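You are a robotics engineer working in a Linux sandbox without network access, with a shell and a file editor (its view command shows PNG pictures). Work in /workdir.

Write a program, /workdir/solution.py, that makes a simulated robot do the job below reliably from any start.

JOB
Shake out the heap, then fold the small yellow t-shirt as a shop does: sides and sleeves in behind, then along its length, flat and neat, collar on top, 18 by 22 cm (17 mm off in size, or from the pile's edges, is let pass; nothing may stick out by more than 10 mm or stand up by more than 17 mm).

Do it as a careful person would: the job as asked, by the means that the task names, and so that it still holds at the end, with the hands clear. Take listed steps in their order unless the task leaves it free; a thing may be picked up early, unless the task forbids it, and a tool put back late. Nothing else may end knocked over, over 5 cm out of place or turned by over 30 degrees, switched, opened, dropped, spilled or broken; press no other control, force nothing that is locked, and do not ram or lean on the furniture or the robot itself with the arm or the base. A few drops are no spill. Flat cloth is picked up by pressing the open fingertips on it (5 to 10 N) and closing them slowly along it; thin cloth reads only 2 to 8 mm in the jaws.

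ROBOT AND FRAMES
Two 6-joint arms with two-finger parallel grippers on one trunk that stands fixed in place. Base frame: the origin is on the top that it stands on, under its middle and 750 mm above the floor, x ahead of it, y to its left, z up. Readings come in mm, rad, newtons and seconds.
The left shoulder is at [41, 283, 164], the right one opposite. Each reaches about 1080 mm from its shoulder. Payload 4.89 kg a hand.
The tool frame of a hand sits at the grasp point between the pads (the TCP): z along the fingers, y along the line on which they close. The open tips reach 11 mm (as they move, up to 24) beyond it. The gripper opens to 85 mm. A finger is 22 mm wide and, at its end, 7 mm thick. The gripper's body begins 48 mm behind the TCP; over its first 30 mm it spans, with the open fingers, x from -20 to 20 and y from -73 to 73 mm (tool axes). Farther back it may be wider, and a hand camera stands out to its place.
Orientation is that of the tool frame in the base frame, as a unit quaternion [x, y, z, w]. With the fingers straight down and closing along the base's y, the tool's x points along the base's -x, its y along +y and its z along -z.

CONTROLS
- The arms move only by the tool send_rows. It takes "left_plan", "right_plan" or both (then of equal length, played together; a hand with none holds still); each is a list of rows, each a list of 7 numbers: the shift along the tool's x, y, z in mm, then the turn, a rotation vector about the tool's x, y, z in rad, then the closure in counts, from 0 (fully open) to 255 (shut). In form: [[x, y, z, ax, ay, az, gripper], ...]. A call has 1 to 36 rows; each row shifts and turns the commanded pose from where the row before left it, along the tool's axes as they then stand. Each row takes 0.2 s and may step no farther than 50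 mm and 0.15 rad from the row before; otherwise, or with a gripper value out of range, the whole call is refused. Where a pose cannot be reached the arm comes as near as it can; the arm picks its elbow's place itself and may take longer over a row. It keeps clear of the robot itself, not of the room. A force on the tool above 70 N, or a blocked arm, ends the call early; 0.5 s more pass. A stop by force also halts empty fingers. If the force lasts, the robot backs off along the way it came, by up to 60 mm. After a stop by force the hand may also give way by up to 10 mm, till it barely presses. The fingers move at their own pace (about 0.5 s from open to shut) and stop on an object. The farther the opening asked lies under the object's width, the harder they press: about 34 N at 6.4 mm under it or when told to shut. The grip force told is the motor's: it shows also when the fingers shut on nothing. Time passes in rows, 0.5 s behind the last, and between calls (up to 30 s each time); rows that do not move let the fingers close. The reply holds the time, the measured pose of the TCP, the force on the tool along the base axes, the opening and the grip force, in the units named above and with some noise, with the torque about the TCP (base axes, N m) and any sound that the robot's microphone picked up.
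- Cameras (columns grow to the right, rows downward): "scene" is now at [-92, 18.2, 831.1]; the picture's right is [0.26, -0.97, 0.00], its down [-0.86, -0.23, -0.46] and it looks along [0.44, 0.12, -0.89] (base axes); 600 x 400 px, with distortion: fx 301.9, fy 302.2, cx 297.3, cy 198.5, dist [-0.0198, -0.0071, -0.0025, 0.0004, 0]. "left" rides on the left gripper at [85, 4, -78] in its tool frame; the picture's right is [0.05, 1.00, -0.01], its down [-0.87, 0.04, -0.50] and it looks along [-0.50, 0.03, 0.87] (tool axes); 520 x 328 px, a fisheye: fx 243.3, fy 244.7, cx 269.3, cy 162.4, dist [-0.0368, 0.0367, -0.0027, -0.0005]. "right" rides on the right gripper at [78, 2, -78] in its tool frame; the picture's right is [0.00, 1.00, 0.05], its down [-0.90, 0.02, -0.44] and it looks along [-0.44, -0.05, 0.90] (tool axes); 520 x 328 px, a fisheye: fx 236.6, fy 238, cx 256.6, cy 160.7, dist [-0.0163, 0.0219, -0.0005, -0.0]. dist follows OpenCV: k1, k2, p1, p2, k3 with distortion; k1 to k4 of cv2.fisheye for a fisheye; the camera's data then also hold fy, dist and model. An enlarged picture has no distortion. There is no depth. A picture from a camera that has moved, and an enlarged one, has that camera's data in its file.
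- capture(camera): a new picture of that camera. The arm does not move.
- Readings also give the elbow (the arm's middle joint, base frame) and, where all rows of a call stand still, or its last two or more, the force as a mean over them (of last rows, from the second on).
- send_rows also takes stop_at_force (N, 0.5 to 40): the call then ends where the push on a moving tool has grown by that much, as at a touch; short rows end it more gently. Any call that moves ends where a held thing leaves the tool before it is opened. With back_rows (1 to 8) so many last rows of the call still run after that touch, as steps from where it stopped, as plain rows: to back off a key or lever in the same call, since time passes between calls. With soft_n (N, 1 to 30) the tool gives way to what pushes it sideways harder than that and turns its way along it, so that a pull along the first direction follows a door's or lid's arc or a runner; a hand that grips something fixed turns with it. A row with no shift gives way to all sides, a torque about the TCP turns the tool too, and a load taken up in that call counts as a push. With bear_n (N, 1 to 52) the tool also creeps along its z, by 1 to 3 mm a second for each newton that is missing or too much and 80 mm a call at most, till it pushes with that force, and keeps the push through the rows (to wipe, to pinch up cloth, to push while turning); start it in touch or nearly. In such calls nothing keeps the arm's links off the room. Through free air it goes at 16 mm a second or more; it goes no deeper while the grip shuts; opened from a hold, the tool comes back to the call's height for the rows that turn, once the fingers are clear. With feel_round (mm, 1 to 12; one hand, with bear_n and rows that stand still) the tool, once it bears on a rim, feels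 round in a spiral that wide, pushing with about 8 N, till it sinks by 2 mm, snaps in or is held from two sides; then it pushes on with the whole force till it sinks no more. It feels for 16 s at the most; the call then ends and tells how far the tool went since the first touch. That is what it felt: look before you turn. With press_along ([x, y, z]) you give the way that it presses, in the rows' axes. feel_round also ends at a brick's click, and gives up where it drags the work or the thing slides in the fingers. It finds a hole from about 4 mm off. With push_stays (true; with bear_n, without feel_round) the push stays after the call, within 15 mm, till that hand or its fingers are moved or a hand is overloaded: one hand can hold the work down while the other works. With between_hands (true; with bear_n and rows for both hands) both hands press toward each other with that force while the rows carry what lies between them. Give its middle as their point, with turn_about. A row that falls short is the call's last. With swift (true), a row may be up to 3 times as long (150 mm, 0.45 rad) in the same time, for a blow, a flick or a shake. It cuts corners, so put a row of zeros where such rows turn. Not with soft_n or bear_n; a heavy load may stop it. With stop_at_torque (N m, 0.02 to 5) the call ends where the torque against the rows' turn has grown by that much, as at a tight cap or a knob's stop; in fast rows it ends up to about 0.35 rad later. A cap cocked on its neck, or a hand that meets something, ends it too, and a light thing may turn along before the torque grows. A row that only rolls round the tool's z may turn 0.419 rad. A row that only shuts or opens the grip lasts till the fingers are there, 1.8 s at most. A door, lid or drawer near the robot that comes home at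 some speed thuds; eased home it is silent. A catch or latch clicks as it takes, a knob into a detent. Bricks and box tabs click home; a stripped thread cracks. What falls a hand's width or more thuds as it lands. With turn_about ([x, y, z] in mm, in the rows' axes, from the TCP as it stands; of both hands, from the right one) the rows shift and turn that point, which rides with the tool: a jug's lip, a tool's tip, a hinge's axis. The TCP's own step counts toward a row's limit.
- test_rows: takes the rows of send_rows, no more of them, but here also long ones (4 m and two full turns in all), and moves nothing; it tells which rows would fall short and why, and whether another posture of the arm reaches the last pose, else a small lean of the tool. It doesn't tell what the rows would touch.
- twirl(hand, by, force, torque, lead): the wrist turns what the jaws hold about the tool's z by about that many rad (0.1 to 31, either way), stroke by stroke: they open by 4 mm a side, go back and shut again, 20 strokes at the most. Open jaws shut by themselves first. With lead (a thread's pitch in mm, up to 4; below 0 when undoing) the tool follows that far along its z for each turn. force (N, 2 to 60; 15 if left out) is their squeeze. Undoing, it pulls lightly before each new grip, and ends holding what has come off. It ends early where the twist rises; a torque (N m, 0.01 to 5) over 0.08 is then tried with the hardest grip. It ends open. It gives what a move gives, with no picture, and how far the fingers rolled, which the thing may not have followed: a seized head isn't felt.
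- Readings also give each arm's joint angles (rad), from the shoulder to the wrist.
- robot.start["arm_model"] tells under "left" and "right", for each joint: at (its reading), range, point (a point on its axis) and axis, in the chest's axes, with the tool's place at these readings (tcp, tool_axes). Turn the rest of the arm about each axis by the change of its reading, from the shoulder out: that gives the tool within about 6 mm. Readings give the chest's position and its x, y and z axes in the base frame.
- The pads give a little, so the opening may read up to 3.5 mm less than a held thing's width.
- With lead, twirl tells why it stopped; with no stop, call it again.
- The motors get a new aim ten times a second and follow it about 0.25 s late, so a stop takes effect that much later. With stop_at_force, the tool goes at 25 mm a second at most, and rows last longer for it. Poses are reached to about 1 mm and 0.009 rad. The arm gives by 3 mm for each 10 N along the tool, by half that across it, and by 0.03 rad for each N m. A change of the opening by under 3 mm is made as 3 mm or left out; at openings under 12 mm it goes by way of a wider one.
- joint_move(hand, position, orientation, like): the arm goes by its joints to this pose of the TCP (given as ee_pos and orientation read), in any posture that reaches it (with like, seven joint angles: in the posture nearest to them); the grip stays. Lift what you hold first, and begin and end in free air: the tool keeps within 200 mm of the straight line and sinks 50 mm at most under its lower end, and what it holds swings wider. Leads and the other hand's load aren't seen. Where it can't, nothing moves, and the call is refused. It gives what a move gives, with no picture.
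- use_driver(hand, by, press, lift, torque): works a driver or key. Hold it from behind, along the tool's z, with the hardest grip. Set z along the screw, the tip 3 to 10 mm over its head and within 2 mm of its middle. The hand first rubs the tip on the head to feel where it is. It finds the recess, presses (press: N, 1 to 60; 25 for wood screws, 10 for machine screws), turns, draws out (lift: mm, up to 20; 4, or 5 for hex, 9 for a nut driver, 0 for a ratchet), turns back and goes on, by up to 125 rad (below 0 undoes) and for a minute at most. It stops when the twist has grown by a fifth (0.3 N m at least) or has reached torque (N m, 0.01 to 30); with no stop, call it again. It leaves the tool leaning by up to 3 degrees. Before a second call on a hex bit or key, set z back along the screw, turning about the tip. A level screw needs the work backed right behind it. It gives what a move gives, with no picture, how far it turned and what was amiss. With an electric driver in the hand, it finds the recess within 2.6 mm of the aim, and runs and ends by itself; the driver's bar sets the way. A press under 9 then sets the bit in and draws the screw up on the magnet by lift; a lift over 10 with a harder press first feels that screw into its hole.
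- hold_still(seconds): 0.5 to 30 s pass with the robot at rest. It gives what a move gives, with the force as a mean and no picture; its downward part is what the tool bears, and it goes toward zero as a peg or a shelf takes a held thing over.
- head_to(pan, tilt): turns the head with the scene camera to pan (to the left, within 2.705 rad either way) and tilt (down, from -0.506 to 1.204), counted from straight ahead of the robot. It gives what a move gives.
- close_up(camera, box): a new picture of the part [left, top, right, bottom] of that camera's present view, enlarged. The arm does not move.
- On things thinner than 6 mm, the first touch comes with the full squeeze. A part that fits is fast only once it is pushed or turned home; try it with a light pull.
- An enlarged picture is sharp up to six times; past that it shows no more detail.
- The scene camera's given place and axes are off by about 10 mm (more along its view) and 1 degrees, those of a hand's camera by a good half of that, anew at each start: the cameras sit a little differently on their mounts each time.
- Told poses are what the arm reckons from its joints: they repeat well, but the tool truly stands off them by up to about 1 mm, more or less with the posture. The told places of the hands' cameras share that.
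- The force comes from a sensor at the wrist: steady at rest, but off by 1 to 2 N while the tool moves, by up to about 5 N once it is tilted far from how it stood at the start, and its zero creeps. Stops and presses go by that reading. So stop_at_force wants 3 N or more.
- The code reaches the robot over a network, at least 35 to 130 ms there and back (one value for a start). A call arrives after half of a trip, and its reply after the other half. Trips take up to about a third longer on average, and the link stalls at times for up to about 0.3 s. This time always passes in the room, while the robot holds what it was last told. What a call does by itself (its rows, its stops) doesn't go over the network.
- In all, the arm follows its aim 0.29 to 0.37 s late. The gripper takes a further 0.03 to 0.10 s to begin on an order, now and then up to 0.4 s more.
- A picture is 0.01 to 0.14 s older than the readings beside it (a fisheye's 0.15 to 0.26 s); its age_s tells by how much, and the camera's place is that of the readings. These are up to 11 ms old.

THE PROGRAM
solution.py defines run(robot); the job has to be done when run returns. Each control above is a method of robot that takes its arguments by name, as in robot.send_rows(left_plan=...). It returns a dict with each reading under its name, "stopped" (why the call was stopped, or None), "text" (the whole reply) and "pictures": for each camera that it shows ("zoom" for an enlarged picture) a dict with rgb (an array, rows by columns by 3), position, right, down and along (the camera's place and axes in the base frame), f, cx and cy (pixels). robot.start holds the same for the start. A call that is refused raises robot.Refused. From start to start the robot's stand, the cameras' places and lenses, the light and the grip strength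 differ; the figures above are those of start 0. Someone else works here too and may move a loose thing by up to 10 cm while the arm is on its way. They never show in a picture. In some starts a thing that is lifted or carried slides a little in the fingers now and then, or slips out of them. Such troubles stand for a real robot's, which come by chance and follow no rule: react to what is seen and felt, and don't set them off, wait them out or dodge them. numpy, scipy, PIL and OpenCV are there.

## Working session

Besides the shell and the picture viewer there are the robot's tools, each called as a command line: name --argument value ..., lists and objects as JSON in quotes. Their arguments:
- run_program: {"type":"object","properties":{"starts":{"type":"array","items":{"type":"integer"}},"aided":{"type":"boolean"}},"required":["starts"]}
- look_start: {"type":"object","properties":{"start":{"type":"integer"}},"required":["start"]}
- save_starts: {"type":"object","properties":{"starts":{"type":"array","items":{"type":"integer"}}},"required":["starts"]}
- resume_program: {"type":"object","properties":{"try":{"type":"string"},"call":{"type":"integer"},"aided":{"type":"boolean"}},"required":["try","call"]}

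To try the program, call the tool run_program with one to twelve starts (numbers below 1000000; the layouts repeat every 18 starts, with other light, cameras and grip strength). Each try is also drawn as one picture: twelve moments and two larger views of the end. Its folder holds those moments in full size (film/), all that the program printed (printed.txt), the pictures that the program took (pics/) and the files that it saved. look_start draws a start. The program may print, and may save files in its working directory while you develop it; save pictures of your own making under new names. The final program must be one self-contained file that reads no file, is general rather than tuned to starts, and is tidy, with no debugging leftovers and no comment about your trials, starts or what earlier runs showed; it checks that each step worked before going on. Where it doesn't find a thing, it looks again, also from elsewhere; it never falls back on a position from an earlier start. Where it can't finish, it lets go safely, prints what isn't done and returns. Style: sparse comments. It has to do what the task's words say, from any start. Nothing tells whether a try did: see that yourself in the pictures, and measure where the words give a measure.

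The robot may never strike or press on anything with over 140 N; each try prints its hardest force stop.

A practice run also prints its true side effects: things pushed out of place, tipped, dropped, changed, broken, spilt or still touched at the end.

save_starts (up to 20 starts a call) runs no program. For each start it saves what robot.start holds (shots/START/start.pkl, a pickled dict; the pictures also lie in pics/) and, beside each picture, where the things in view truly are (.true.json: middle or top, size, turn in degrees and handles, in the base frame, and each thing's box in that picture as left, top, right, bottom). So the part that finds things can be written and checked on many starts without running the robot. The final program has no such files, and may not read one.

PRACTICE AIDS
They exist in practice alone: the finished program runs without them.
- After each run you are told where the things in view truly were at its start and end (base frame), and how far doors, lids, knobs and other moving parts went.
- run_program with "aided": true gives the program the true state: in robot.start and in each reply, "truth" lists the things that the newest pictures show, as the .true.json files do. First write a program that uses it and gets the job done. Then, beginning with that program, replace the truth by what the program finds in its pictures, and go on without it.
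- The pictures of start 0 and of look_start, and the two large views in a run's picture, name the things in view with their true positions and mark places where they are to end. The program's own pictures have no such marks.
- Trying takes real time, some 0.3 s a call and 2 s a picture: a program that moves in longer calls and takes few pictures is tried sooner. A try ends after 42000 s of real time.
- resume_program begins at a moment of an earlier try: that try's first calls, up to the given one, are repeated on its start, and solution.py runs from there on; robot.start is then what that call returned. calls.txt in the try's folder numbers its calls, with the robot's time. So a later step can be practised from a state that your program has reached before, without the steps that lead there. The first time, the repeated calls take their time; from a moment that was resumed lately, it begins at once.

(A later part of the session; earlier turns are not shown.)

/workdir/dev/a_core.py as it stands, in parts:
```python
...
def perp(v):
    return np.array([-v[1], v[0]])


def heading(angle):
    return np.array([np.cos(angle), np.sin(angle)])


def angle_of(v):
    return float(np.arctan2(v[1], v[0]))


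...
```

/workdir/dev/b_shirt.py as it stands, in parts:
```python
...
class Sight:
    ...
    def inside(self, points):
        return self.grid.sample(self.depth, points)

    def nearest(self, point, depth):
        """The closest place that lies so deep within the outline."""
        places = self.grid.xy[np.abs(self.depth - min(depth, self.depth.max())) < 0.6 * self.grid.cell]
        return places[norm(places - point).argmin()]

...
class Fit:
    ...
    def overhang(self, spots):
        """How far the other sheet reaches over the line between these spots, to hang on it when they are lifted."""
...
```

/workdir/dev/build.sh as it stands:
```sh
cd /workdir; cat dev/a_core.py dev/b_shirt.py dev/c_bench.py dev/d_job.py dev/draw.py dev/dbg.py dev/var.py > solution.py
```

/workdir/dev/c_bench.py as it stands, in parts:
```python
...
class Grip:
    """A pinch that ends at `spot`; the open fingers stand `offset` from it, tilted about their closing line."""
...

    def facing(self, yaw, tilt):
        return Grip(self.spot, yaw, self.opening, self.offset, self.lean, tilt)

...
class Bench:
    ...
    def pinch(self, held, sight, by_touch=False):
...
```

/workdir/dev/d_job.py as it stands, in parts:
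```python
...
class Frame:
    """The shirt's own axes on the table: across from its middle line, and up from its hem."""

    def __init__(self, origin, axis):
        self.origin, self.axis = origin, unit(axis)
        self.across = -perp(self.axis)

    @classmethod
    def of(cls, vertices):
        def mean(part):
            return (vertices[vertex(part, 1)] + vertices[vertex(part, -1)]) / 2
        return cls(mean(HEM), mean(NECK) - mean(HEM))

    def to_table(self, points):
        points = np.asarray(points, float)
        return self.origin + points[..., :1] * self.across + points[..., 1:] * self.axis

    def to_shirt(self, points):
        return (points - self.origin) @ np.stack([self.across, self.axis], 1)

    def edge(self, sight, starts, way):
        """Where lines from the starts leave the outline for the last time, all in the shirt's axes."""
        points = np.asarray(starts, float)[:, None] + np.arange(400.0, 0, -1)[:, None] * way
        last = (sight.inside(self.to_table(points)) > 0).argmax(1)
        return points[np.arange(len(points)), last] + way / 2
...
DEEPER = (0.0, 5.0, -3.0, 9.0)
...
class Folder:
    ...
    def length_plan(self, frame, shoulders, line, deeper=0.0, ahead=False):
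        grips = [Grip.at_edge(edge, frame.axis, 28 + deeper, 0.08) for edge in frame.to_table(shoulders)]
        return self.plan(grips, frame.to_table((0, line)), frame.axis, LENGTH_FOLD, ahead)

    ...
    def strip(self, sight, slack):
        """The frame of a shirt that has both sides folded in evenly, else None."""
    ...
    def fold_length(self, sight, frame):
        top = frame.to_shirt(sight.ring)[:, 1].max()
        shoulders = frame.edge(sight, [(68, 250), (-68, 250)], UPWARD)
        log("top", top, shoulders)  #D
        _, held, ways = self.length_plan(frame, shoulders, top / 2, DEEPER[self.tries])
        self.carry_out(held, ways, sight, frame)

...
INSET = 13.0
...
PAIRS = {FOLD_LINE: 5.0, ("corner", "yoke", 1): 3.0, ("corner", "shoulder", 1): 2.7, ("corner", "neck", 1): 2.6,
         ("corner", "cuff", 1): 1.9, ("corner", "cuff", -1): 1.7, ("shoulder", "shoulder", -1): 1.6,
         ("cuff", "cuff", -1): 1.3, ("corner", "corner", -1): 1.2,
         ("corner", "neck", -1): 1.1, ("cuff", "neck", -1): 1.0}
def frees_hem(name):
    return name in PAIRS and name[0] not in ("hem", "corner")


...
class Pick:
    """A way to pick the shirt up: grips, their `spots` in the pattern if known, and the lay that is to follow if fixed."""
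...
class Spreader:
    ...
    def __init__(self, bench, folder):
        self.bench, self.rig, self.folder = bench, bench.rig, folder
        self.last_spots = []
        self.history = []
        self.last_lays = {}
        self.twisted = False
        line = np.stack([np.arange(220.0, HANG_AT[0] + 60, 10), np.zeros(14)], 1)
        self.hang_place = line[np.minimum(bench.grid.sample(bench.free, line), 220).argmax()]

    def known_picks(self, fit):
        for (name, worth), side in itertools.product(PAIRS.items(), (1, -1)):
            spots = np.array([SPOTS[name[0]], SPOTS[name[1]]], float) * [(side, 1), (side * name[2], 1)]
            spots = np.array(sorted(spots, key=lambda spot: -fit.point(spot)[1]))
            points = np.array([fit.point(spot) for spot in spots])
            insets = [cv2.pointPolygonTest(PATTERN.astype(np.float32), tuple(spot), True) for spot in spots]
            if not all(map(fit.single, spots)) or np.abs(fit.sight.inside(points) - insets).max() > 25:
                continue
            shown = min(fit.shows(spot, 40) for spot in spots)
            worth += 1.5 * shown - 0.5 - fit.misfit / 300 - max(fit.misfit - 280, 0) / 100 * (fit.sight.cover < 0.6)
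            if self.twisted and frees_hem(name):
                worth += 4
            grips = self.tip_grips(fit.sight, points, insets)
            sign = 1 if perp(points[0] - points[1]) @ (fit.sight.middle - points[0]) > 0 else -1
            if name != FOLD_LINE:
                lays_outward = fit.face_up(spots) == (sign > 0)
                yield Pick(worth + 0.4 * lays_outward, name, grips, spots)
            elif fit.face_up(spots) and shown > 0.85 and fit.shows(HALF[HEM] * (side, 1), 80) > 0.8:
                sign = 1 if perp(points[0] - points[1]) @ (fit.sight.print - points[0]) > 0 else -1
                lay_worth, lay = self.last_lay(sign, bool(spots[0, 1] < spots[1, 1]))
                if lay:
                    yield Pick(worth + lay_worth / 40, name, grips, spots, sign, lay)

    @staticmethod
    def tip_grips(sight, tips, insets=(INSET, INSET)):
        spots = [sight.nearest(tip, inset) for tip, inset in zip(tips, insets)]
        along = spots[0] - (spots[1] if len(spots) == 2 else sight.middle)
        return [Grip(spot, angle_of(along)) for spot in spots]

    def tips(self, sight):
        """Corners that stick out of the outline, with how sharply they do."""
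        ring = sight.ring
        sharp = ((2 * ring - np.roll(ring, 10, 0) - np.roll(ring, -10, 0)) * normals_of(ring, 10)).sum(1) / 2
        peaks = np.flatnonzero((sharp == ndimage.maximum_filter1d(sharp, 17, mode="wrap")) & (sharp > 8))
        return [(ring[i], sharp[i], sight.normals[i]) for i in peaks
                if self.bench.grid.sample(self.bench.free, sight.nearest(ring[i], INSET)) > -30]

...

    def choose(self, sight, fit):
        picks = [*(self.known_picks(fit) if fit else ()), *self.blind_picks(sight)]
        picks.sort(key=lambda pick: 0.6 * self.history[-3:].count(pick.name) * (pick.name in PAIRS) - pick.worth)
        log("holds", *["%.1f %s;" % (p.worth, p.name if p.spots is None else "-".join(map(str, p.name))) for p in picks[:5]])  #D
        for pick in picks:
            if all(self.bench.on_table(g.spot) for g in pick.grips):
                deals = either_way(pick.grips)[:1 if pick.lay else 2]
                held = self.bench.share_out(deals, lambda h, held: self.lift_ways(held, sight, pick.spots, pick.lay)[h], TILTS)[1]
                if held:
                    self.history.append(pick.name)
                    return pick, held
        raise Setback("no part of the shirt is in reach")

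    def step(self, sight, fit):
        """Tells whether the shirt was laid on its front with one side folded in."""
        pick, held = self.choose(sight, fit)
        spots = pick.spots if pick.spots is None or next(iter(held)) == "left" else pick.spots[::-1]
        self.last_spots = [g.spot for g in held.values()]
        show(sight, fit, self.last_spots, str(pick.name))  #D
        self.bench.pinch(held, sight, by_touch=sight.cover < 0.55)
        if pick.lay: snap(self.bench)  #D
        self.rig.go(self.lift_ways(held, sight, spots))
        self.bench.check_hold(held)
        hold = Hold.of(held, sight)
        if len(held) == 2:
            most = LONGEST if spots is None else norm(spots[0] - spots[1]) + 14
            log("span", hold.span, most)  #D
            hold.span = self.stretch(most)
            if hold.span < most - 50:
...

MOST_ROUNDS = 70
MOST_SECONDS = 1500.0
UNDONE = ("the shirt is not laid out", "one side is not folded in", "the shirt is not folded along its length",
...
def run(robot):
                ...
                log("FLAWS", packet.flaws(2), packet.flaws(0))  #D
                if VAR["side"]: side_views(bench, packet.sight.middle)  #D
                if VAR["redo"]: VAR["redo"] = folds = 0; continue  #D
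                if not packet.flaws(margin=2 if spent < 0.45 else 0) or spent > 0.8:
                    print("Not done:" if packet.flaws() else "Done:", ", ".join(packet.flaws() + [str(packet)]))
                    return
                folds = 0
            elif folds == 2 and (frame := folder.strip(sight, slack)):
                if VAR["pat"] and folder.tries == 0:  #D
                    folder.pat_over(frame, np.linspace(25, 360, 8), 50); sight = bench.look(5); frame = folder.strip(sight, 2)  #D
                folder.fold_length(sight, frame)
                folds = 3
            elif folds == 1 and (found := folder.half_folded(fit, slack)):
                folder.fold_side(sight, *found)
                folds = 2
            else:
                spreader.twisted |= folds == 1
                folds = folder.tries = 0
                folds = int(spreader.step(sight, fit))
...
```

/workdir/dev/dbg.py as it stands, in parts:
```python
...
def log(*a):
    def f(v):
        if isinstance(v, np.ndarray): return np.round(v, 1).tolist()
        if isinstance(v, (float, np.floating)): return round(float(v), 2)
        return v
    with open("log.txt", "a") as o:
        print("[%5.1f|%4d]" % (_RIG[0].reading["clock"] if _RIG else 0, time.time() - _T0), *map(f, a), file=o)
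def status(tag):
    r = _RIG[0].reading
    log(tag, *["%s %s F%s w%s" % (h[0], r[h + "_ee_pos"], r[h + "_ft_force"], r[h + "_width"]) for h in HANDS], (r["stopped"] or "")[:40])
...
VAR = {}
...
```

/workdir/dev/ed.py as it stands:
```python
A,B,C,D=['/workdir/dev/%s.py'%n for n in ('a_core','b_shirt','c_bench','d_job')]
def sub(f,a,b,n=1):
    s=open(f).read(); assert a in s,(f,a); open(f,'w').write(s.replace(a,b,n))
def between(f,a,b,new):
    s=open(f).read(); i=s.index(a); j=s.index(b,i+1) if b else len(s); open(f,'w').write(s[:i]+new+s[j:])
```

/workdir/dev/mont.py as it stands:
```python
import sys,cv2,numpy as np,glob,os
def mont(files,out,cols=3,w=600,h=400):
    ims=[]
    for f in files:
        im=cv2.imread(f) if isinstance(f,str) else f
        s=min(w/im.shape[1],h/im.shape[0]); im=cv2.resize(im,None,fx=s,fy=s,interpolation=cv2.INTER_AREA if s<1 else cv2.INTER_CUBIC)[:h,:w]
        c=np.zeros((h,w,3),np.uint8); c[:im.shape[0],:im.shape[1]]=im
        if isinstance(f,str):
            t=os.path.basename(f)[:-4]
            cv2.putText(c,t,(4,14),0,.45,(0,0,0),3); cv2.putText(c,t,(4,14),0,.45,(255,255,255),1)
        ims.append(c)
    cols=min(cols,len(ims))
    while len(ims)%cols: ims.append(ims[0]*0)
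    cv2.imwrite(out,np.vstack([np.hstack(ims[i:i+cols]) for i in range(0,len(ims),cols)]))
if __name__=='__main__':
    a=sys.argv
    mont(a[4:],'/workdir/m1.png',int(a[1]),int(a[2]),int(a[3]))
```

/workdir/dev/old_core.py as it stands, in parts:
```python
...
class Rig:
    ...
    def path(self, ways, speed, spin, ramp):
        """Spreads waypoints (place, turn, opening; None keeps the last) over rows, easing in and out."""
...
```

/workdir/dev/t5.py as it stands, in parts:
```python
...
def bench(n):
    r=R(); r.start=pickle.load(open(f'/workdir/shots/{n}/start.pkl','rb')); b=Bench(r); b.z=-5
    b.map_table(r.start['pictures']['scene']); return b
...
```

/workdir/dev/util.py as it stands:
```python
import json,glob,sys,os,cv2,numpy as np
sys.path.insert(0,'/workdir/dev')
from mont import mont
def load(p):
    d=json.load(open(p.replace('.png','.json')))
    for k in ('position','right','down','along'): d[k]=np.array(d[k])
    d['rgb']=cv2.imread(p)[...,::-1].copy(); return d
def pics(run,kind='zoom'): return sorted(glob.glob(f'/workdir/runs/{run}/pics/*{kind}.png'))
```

```bash
cd /workdir && cat > /tmp/e.py <<'E'
exec(open('/workdir/dev/ed.py').read())
sub(C,'''    def facing(self, yaw, tilt):''','''    @classmethod
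    def at_tip(cls, sight, spot, yaw):
        """No wider than lets a finger come down on the cloth."""
        for opening in (40.0, 36.0, 32.0, 28.0, 24.0):
            grip = cls(spot, yaw, opening)
            if sight.inside(spot + grip.offset + np.outer((0.5, -0.5), opening * perp(heading(yaw)))).max() > -3:
                break
        return grip

    def facing(self, yaw, tilt):''')
between(D,'''    @staticmethod
    def tip_grips(''','    def tips(','''    def tip_grips(self, sight, tips, insets=(INSET, INSET)):
        spots = [sight.nearest(tip, inset + 4 * (self.misses % 4)) for tip, inset in zip(tips, insets)]
        along = spots[0] - (spots[1] if len(spots) == 2 else sight.middle)
        return [Grip.at_tip(sight, spot, angle_of(along)) for spot in spots]

''')
sub(D,'''        self.twisted = False
        line =''','''        self.twisted = False
        self.misses = 0
        line =''')
sub(D,'''        self.bench.pinch(held, sight, by_touch=sight.cover < 0.55)
''','''        self.misses += 1
        self.bench.pinch(held, sight, by_touch=sight.cover < 0.55)
        self.misses = 0
''')
sub(D,'''            if self.twisted and frees_hem(name):
                worth += 4
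''','''            worth -= max(fit.overhang(spots) - 35, 0) / 35
            if self.twisted and frees_hem(name):
                worth += 4
''')
sub(D,'yield Pick(worth + lay_worth / 40, name','yield Pick(worth + lay_worth / 40 - max(fit.misfit - 240, 0) / 40, name')
sub(D,'''        picks.sort(key=lambda pick: 0.6 * self.history[-3:].count(pick.name) * (pick.name in PAIRS) - pick.worth)
''','''        picks.sort(key=lambda pick: self.staleness(pick.name) - pick.worth)
''')
sub(D,'''    def choose(self, sight, fit):''','''    def staleness(self, name):
        if name == "ends":
            return 0.3 * self.history[-2:].count(name)
        return 0.6 * self.history[-3:].count(name) * (name in PAIRS)

    def choose(self, sight, fit):''')
sub(D,'self.length_plan(frame, shoulders, top / 2, DEEPER','self.length_plan(frame, shoulders, top / 2 - 2, DEEPER')
sub(D,'MOST_SECONDS = 1500.0','MOST_SECONDS = 1800.0')
sub(D,'MOST_ROUNDS = 70','MOST_ROUNDS = 90')
between(D,'''                if VAR["pat"] and''','''                folder.fold_length''','')
E
python /tmp/e.py; cat > dev/var.py <<'E'
def variant(k):
    return dict(snap=0, side=1, redo=0)
_run = run
def run(robot):
    try: _run(robot)
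    except Exception: log(traceback.format_exc()); status("fail")
E
sh dev/build.sh; cat dev/fake.py | head -80; cat dev/pk.py
```

```text
"""Kinematic stand-in: replays pictures, checks row limits and catches plain bugs."""
import sys,pickle,time,os; sys.path.insert(0,'/workdir/dev')
from util import *
from scipy.spatial.transform import Rotation as Rot
from kin import Arm as KArm
class Fake:
    class Refused(Exception): pass
    def __init__(s,n,shots):
        s.start=pickle.load(open(f'/workdir/shots/{n}/start.pkl','rb')); s.r=dict(s.start); s.shots=shots; s.i=0; s.held=False
        s.k={h:KArm(s.start['arm_model'][h],np.array([0,0,164.])) for h in('left','right')}; s.q={h:s.k[h].at for h in s.k}
    def head_to(s,**k): return s.r
    def hold_still(s,**k): return s.r
    def test_rows(s,**k): return {'text':'every row is in reach'}
    def capture(s,camera): return {'pictures':{camera:s.shots[min(s.i,len(s.shots)-1)]}}
    def close_up(s,camera,box): return {'pictures':{'zoom':s.shots[min(s.i,len(s.shots)-1)]}}
    def send_rows(s,**k):
        r=s.r=dict(s.r); r['stopped']=None
        for h in s.k:
            if h+'_plan' not in k: continue
            p=np.array(r[h+'_ee_pos']); R=Rot.from_quat(r[h+'_orientation']); rows=np.array(k[h+'_plan']); m=3 if k.get('swift') else 1
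            assert len(rows)<=36 and np.linalg.norm(rows[:,:3],axis=1).max()<=50*m and np.linalg.norm(rows[:,3:6],axis=1).max()<=.15*m,rows
            for row in rows:
                p=p+R.apply(row[:3]); R=R*Rot.from_rotvec(row[3:6])
                q=s.k[h].ik(p,R.as_matrix(),s.q[h])
                if q is None: print('IK FAIL',h,p)
                else: s.q[h]=q
                if 'stop_at_force' in k and p[2]<21: r['stopped']='force'; break
            r[h+'_ee_pos']=np.round(p,1).tolist(); r[h+'_orientation']=R.as_quat().tolist(); r[h+'_width']=max(4,round(85-rows[-1,6]/3))
            r[h+'_joint angles']=np.insert(s.q[h],2,0).tolist()
            if 'bear_n' in k: s.held=True
        if s.held and min(r['left_width'],r['right_width'])>20: s.held=False; s.i+=1
        r['clock']+=len(rows)*.2+.7
        return r
if __name__=='__main__':
    os.makedirs('/tmp/f',exist_ok=True); os.chdir('/tmp/f'); os.system('rm -f /tmp/f/*')
    G={}; exec(open('/workdir/solution.py').read(),G)
    n=int(sys.argv[1]); sh=[load(pics(f'006_start{n}','scene')[1]),load(pics(f'006_start{n}')[5]),load(pics(f'006_start{n}')[-1])]
    base=sh[0]; sh=sh[:1]
    def shot(P,mark=None):
        f=dict(base); f['rgb']=f['rgb'].copy()
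        put=lambda P,c:cv2.fillPoly(f['rgb'],[np.round(16*G['project'](f,np.c_[G['turned'](P-[0,215],0.3)+[380,-20],0*P[:,0]])).astype(np.int32)],c,shift=4)
        f['rgb'][cv2.dilate((G['yellowness'](f['rgb'])>0.22).astype(np.uint8),np.ones((5,5)))>0]=f['rgb'][240,300]
        put(P,(230,200,60))
        if mark is not None: put(np.array([(-25,-25),(25,-25),(0,30)])+mark,(60,80,150))
        sh.append(f)
    P=G['PATTERN']; shot(P); shot(P,(0,250)); shot(np.maximum(P,(-86,0))); shot(np.clip(P,(-86,0),(86,500))); shot(np.clip(P,(-88,0),(88,216)),(0,170))
    G['Spreader'].front_in_sight=lambda s:False
    G['run'](Fake(n,sh)); print(open('log.txt').read())
import sys,glob,re
sys.path.insert(0,'/workdir/dev')
from mont import mont
import cv2
ims=[]
for d in sorted(glob.glob(f'/workdir/runs/{sys.argv[1]}_start*'),key=lambda d:int(d.split('start')[-1])):
    n=d.split('start')[-1]; o=[]; top=z=None
    if sys.argv[2:] and n not in sys.argv[2:]: continue
    for l in open(d+'/log.txt'):
        if '] survey' in l: z=float(re.search(r'survey \[(\S+?)[,\]]',l).group(1))
        if '] truth' in l: top=float(re.search(r'top (\S+)',l).group(1))
        if 'PACKET' in l: o.append(l.split('PACKET')[1].strip()+(' T%.0f'%(top-z) if top else ''))
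    print(n,' | '.join(o))
    for f in sorted(glob.glob(d+'/p??.jpg'))[0 if sys.argv[2:] else -1:]:
        im=cv2.imread(f); cv2.putText(im,n,(510,40),0,1.3,(255,255,255),3); ims.append(im)
mont(ims,'/workdir/m1.png',3,640,358)
```

```bash
cd /workdir && python dev/fake.py 0 2>&1 | cut -c1-200 | tail -40
```

```text
[ 94.1|   2] laid l [306.2, 169.7, 31.1] F[0.4, 0.0, 0.3] w4 r [98.6, -162.5, 31.1] F[0.1, 0.0, -0.2] w4 
[ 97.2|   2] look 0 1.02 85.66
[ 97.2|   8] plan 1 23.99 [250.8, -85.4] 1.99 [-0.9, -0.4] 0.1 [400.3, -241.6] [-0.4, 0.9] 1.88
[ 97.2|  12] plan -1 32.13 [459.9, 32.9] 1.85 [1.0, 0.3] 0.7 [445.8, -182.9] [-0.3, 1.0] 2.15
[ 97.2|  12] holds 6.2 hem-yoke-1; 5.8 hem-yoke-1; 3.8 corner-shoulder-1; 3.7 corner-neck-1; 4.1 corner-yoke-1;
[ 97.2|  12] ACT 3 ('hem', 'yoke', 1) [248.0, 122.0] [358.0, -236.0]
[ 99.1|  12] astray 0.0
[100.8|  12] down l [246.5, 126.8, 21.7] F[0.4, 0.0, 0.3] w40 r [356.5, -231.2, 21.7] F[0.1, 0.0, -0.2] w40 
[103.1|  12] pinched l [248.0, 122.0, 21.7] F[0.4, 0.0, 0.3] w4 r [358.0, -236.0, 21.7] F[0.1, 0.0, -0.2] w4 
[105.8|  12] span 374.52 385.0
[106.9|  12] stretched l [310.0, 192.5, 379.3] F[0.4, 0.0, 0.3] w4 r [310.0, -192.5, 379.3] F[0.1, 0.0, -0.2] w4 
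[109.0|  12] last lay -1 True [129.2, -61.9] 340.3 1.85 [-0.3, -0.1] [459.9, 32.9] 7.3 1.85 [-0.7, -0.2]
[113.3|  12] laid l [421.7, 222.2, 25.7] F[0.4, 0.0, 0.3] w4 r [527.8, -147.9, 25.7] F[0.1, 0.0, -0.2] w4 
[116.2|  12] look 1 0.77 72.54
[116.2|  12] half 72.54 crease [-1, 1, 1, 0, 2, -1, -2, 0, 0, -1, 1, -2, 0, 1, 1, 2, 2, 0, 0, 0, 0, -1, 1] body [152, 153, 154, 154, 152, 153, 153, 154, 154, 153, 153, 154] hem [0, 0, 0, 0, -1, 0, 0, 
[116.2|  12] errors [1.8, 1.3, 1.0, 0.8, 3.8]
[116.2|  12] ACT 4 fold 0.8 [-0.2, 0.4] [562.9, -173.8] [557.6, 125.4] [480.9, -196.4] [315.4, 49.4]
[118.1|  12] astray 0.0
[119.8|  12] down l [571.5, 139.5, 24.2] F[0.4, 0.0, 0.3] w39 r [575.3, -164.9, 23.5] F[0.1, 0.0, -0.2] w33 
[122.1|  12] pinched l [554.8, 134.3, 24.2] F[0.4, 0.0, 0.3] w4 r [561.5, -169.2, 23.5] F[0.1, 0.0, -0.2] w4 
[125.4|  12] folded l [298.4, 53.1, 32.0] F[0.4, 0.0, 0.3] w4 r [465.0, -196.8, 31.2] F[0.1, 0.0, -0.2] w4 
[128.3|  13] look 2 0.53 249.02
[128.3|  13] strip [87, 88, 88, 87, 87, 88, 88, 87, 87, 86, 86, 87, 87, 86, 87, 87, 88, 87, 87, 85, 86, 87, 88] [-88, -87, -89, -88, -87, -87, -87, -86, -88, -87, -87, -86, -87, -87, -88, -88, -88, -8
[128.3|  13] top 425.8 [[68.0, 404.5], [-68.0, 404.5]]
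[128.3|  13] ACT 5 fold 0.4 [0.2, 0.2] [396.8, 152.3] [267.0, 111.4] [493.9, -156.0] [364.2, -196.9]
[130.6|  13] astray 0.0
[132.3|  13] down l [395.8, 171.3, 24.9] F[0.4, 0.0, 0.3] w37 r [257.0, 127.5, 24.9] F[0.1, 0.0, -0.2] w37 
[134.6|  13] pinched l [400.8, 155.6, 24.9] F[0.4, 0.0, 0.3] w4 r [262.0, 111.8, 24.9] F[0.1, 0.0, -0.2] w4 
[138.3|  13] folded l [500.6, -161.7, 36.5] F[0.4, 0.0, 0.3] w4 r [362.0, -205.4, 36.5] F[0.1, 0.0, -0.2] w4 
[141.6|  13] look 3 0.28 None
[164.6|  14] PACKET 180x220 (184x222) jut 2 rise nan
[164.6|  14] Traceback (most recent call last):
  File "<string>", line 1719, in run
  File "<string>", line 1612, in run
  File "<string>", line 1256, in flatten
  File "<string>", line 951, in pat
IndexError: list index out of range

[164.6|  14] fail l [410.0, 190.0, 364.0] F[0.4, 0.0, 0.3] w36 r [410.1, -189.9, 364.0] F[0.1, 0.0, -0.2] w36 
```

run_program --starts '[36,37,38,39,40,41,42,43,44,45,46,47]'

```text
start 36: the program ran to its end; ended at 205 s after 115 calls; force stops 0; side effects: none; picture: runs/017_start36/film.png
truly, at the start (base frame, mm): small yellow t-shirt middle [333.0, 21.0, 22.0], its own corners (two of the hem, then the upper outer ends) [[409.0, 45.0, -8.0], [341.0, 18.0, -9.0], [262.0, 104.0, -9.0], [405.0, -40.0, -9.0]], the middle of its top edge [247.0, 22.0, -5.0], 21% lying open
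truly, at the end (base frame, mm): small yellow t-shirt middle [379.0, -154.0, 2.0], its own corners (two of the hem, then the upper outer ends) [[485.0, -225.0, 10.0], [371.0, -253.0, -4.0], [441.0, -146.0, 4.0], [358.0, -116.0, -5.0]], the middle of its top edge [436.0, -236.0, -4.0], 28% lying open
Done: the folded shirt measures 187 by 220 mm; cloth sticks out by 3 mm and stands up by 9 mm at most

start 37: the program ran to its end; ended at 218 s after 121 calls; force stops 0; side effects: none; picture: runs/017_start37/film.png
truly, at the start (base frame, mm): small yellow t-shirt middle [262.0, 23.0, 33.0], its own corners (two of the hem, then the upper outer ends) [[321.0, 11.0, -1.0], [270.0, 0.0, 11.0], [210.0, 85.0, -2.0], [273.0, -64.0, 3.0]], the middle of its top edge [184.0, 32.0, -1.0], 18% lying open
truly, at the end (base frame, mm): small yellow t-shirt middle [438.0, 222.0, 10.0], its own corners (two of the hem, then the upper outer ends) [[437.0, 336.0, 9.0], [493.0, 325.0, 9.0], [388.0, 248.0, 16.0], [436.0, 193.0, 2.0]], the middle of its top edge [449.0, 319.0, 14.0], 27% lying open
Done: the folded shirt measures 184 by 218 mm; cloth sticks out by 3 mm and stands up by 8 mm at most

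start 38: the simulator could not run this start; take another

start 39: the simulator could not run this start; take another

start 40: the simulator could not run this start; take another

start 41: the program ran to its end; ended at 221 s after 127 calls; force stops 0; side effects: none; picture: runs/017_start41/film.png
truly, at the start (base frame, mm): small yellow t-shirt middle [235.0, 4.0, 20.0], its own corners (two of the hem, then the upper outer ends) [[310.0, 58.0, -5.0], [235.0, 27.0, 24.0], [188.0, 110.0, -6.0], [282.0, -69.0, -6.0]], the middle of its top edge [147.0, 37.0, -1.0], 20% lying open
truly, at the end (base frame, mm): small yellow t-shirt middle [335.0, 133.0, 4.0], its own corners (two of the hem, then the upper outer ends) [[309.0, 238.0, 4.0], [359.0, 239.0, 1.0], [273.0, 159.0, 7.0], [337.0, 85.0, -1.0]], the middle of its top edge [334.0, 234.0, 0.0], 25% lying open
Done: the folded shirt measures 179 by 207 mm; cloth sticks out by 7 mm and stands up by 11 mm at most

start 42: the simulator could not run this start; take another

start 43: the simulator could not run this start; take another

start 44: the program ran to its end; ended at 234 s after 135 calls; force stops 0; side effects: none; picture: runs/017_start44/film.png
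truly, at the start (base frame, mm): small yellow t-shirt middle [402.0, 53.0, 20.0], its own corners (two of the hem, then the upper outer ends) [[395.0, -6.0, -4.0], [418.0, 33.0, 13.0], [480.0, -12.0, -7.0], [273.0, 41.0, -7.0]], the middle of its top edge [456.0, 66.0, -7.0], 21% lying open
truly, at the end (base frame, mm): small yellow t-shirt middle [488.0, -68.0, 3.0], its own corners (two of the hem, then the upper outer ends) [[586.0, -112.0, -1.0], [566.0, -133.0, 2.0], [500.0, -80.0, -3.0], [483.0, -131.0, 8.0]], the middle of its top edge [578.0, -125.0, 3.0], 26% lying open
Done: the folded shirt measures 178 by 213 mm; cloth sticks out by 7 mm and stands up by 12 mm at most

start 45: the simulator could not run this start; take another

start 46: the simulator could not run this start; take another

start 47: the simulator could not run this start; take another
```

```bash
cd /workdir; ls runs | grep ^017; ls runs/017_start38 2>&1 | head; python dev/sm.py 017 0 | cut -c1-700; python dev/pk.py 017
```

```text
017_start36
017_start37
017_start38
017_start39
017_start40
017_start41
017_start42
017_start43
017_start44
017_start45
017_start46
017_start47
log.txt
look01.pkl
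look02.pkl
look03.pkl
look04.pkl
look05.pkl
look06.pkl
look07.pkl
look08.pkl
look09.pkl
36 snap:0,side:1,redo:0 |1tip w3.6/36.4 |2ends w4.0/4.0 |3corner,cuff,1 w6.8/3.1 F0 |4hem,yoke,1 w3.1/7.9 F315 L1,True |5fold0.4 w2.4/3.1 |6fold0.5 w0.0/7.6 !the left hand holds no cloth [] |7fold0.5 w0.0/4.3 !the left hand holds no cloth [] |8fold0.5 w1.9/6.5 [195.4|1335] 
37 snap:0,side:1,redo:0 |1tip w4.4/36.4 |2ends w2.7/4.4 |3corner,cuff,1 w2.7/2.7 F0 |4hem,yoke,1 w3.7/3.1 F0 L-1,True |5fold0.7 w2.7/2.7 |6fold0.2 w0.0/6.1 !the left hand holds no cloth [] |7fold0.2 w2.4/7.1 [209.2|1442] 
38 snap:0,side:1,redo:0 |1tip w35.6/3.6 |2ends w3.2/3.6 |3ends w3.2/2.5 |4corner,yoke,1 w2.9/3.2 F313 |5hem,yoke,1 w3.2/2.5 F0 L-1,True |6cuff,neck,-1 w2.5/3.6 F800 |7hem,yoke,1 w3.2/3.2 F0 L-1,True |8fold0.7 w3.2/2.9 |9fold0.3 [220.7|1479] 
39 snap:0,side:1,redo:0 |1tip w3.6/36.5 |2ends w5.3/4.1 |3corner,cuff,1 w2.9/3.6 F0 |4hem,yoke,1 w3.6/3.1 F0 L-1,True |5cuff,neck,-1 w3.6/3.6 F504 |6hem,yoke,1 w3.6/3.6 F720 L1,True |7cuff,neck,-1 w3.6/4.3 F98 |8hem,yoke,1 w2.9/3.1 [210.6|1531] 
40 snap:0,side:1,redo:0 |1tip w0.0/35.6 !the left hand holds no cloth [] |2tip w37.6/2.9 |3ends w3.2/3.2 |4ends astray 280.0 w0.4/3.2 !the left hand holds no cloth [] |5tip astray 3592.0 !the shirt has been moved [] |6ends astray 128.0 w2.9/3.6 |7corner,yoke,1 astray 384.0 w4.3/4.0 F0 |8corner,neck,1 w2.3/4.0 F490 |9ends astray 412.0 w0.0/3.6 !the left hand holds no cloth [] |10corner,shoulder,1 w2.9/3.2 F0 [202.4|1484] 
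41 snap:0,side:1,redo:0 |1tip w3.0/36.3 |2ends w3.7/4.8 |3corner,cuff,1 w3.7/3.7 F0 |4hem,yoke,1 w3.3/3.7 F0 L-1,True |5fold0.8 w3.0/3.3 |6fold0.0 w1.9/3.0 [212.6|1365] 
42 snap:0,side:1,redo:0 |1tip w3.1/36.4 |2ends w3.6/2.9 |3corner,yoke,1 w3.6/3.6 F610 |4hem,yoke,1 w3.6/3.1 F0 L-1,True |5fold0.7 w2.3/2.3 |6fold0.4 w3.6/3.1 |7tip w6.8/36.4 |8tip w3.1/36.4 [253.0|1521] 
43 snap:0,side:1,redo:0 |1tip w3.2/36.0 |2ends w2.8/3.2 |3corner,yoke,1 w3.2/4.0 F0 |4corner,shoulder,1 w3.2/4.0 F584 |5hem,yoke,1 w3.6/3.2 F0 L-1,True |6fold0.8 w2.4/4.0 |7fold0.0 w6.0/4.4 |8tip w36.8/7.2 [237.4|1500] 
44 snap:0,side:1,redo:0 |1tip w37.3/4.3 |2ends w5.2/3.2 |3corner,yoke,1 w3.6/7.6 F298 |4hem,yoke,1 w3.2/5.2 F0 L-1,True |5fold0.7 w2.3/2.3 |6fold0.3 w6.5/7.6 !stopped in row 4 (left hand): the hel |7fold0.3 w4.9/4.9 [224.8|1467] 
45 snap:0,side:1,redo:0 |1tip w5.3/36.5 |2ends w3.4/6.5 |3corner,cuff,-1 w3.4/3.4 F0 |4corner,yoke,1 w5.3/3.4 |5shoulder,shoulder,-1 w3.4/3.0 F410 |6hem,yoke,1 w4.2/6.1 F695 L1,True |7fold0.4 w2.3/3.0 |8fold0.5 w4.2/8.0 [192.9|1476] 
46 snap:0,side:1,redo:0 |1tip w3.2/36.4 |2ends w3.6/5.2 |3corner,yoke,1 w3.2/3.2 F0 |4corner,shoulder,1 w2.8/3.2 F398 |5hem,yoke,1 w4.0/3.6 F0 L-1,True |6fold0.7 w2.0/4.0 |7fold0.0 w2.8/4.4 [239.6|1492] 
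47 snap:0,side:1,redo:0 |1tip w3.8/36.5 |2ends w3.5/3.2 |3corner,shoulder,1 w2.9/3.2 F0 |4hem,yoke,1 w3.5/3.5 F1231 L1,True |5corner,yoke,1 w3.2/3.5 F0 |6shoulder,shoulder,-1 w6.1/3.2 F0 |7hem,yoke,1 w3.2/3.5 F730 L1,True |8fold0.4 w2.6/1.9 |9fold0.3 w6.1/8.0 [211.4|1524] 
36 187x220 (192x225) jut 3 rise 9
37 182x218 (187x221) jut 4 rise 14 | 184x218 (189x221) jut 3 rise 8
38 
39 
40 
41 177x206 (183x217) jut 8 rise 11 | 178x206 (184x217) jut 7 rise 11 | 179x207 (184x218) jut 7 rise 11
42 180x223 (191x231) jut 10 rise 27 | 182x224 (194x231) jut 11 rise 16 | 182x225 (195x232) jut 12 rise 15
43 174x210 (177x223) jut 11 rise 11 | 174x212 (177x229) jut 13 rise 10
44 178x212 (181x221) jut 7 rise 13 | 179x212 (182x221) jut 8 rise 12 | 178x213 (181x221) jut 7 rise 12
45 
46 172x210 (174x221) jut 8 rise 13 | 174x210 (177x221) jut 7 rise 11 | 174x211 (179x221) jut 7 rise 10
47 
```

View /workdir/m1.png

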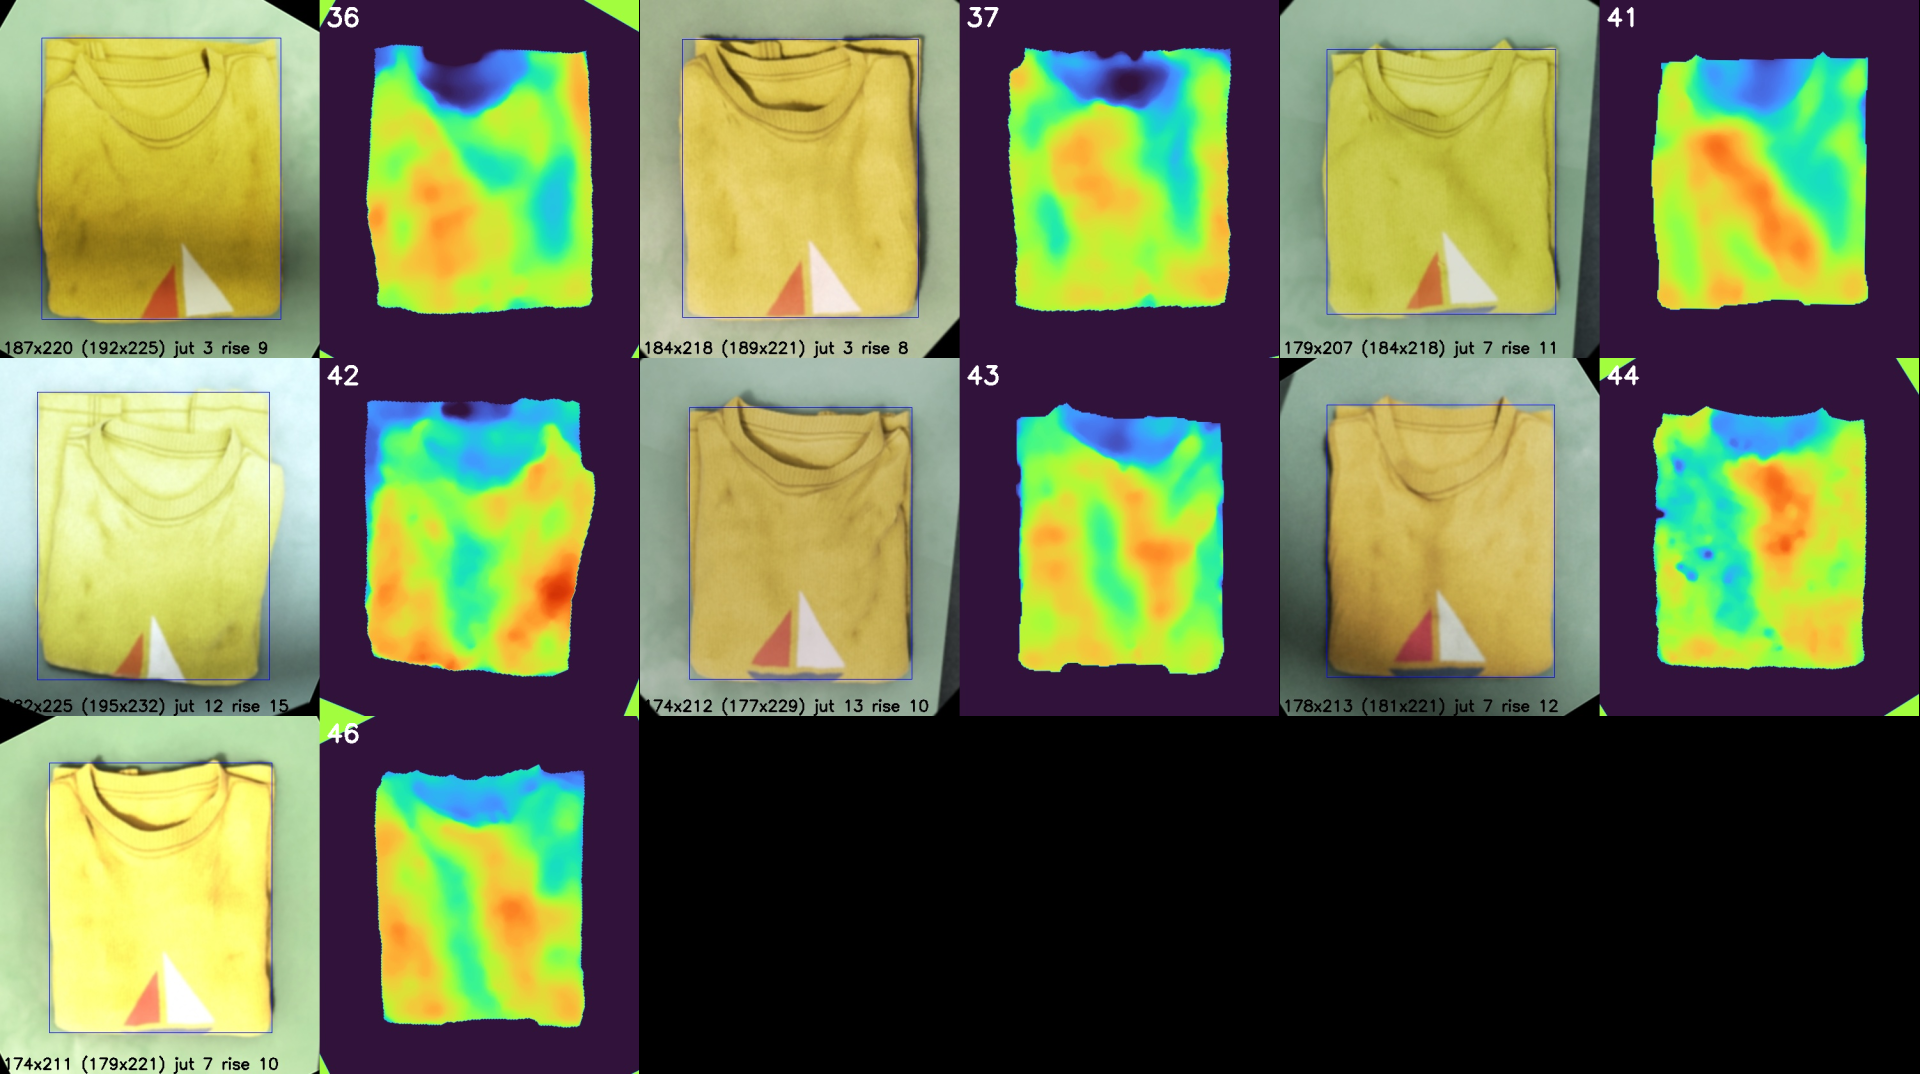

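```bash
cd /workdir && cat > dev/t20.py <<'E'
import glob,re,sys,cv2,numpy as np
sys.path.insert(0,'/workdir/dev')
from mont import mont
ims=[]
for d in sorted(sum([glob.glob(f'runs/{r}_*') for r in sys.argv[1:]],[])):
    L=[l[l.find(']')+2:].strip() for l in open(d+'/log.txt')]
    k=0; last=None
    for l in L:
        if l.startswith('top'): top=l
        if l.startswith('ACT'): last=l
        if l.startswith('pinched'): w=re.findall(r' w([\d.]+)',l)
        if l.startswith('folded'): w2=re.findall(r' w([\d.]+)',l)
        if l.startswith('PACKET'):
            k+=1
            if last:
                im=cv2.imread(d+'/p%02d.jpg'%k)[:,:500].copy(); lean=float(last.split()[3])
                cv2.putText(im,d[6:].replace('_start','_')+' '+' '.join(last.split()[3:6]),(20,300),0,.9,(0,0,0),2)
                cv2.putText(im,top.split()[1]+' '+'/'.join(w)+' '+'/'.join(w2),(20,340),0,.9,(0,0,0),2)
                ims.append((lean,im)); last=None
ims.sort(key=lambda t:t[0]); print(len(ims))
mont([i for _,i in ims],'/workdir/m1.png',8,240,270)
E
python dev/t20.py 013 016 017
```

```text
37
```

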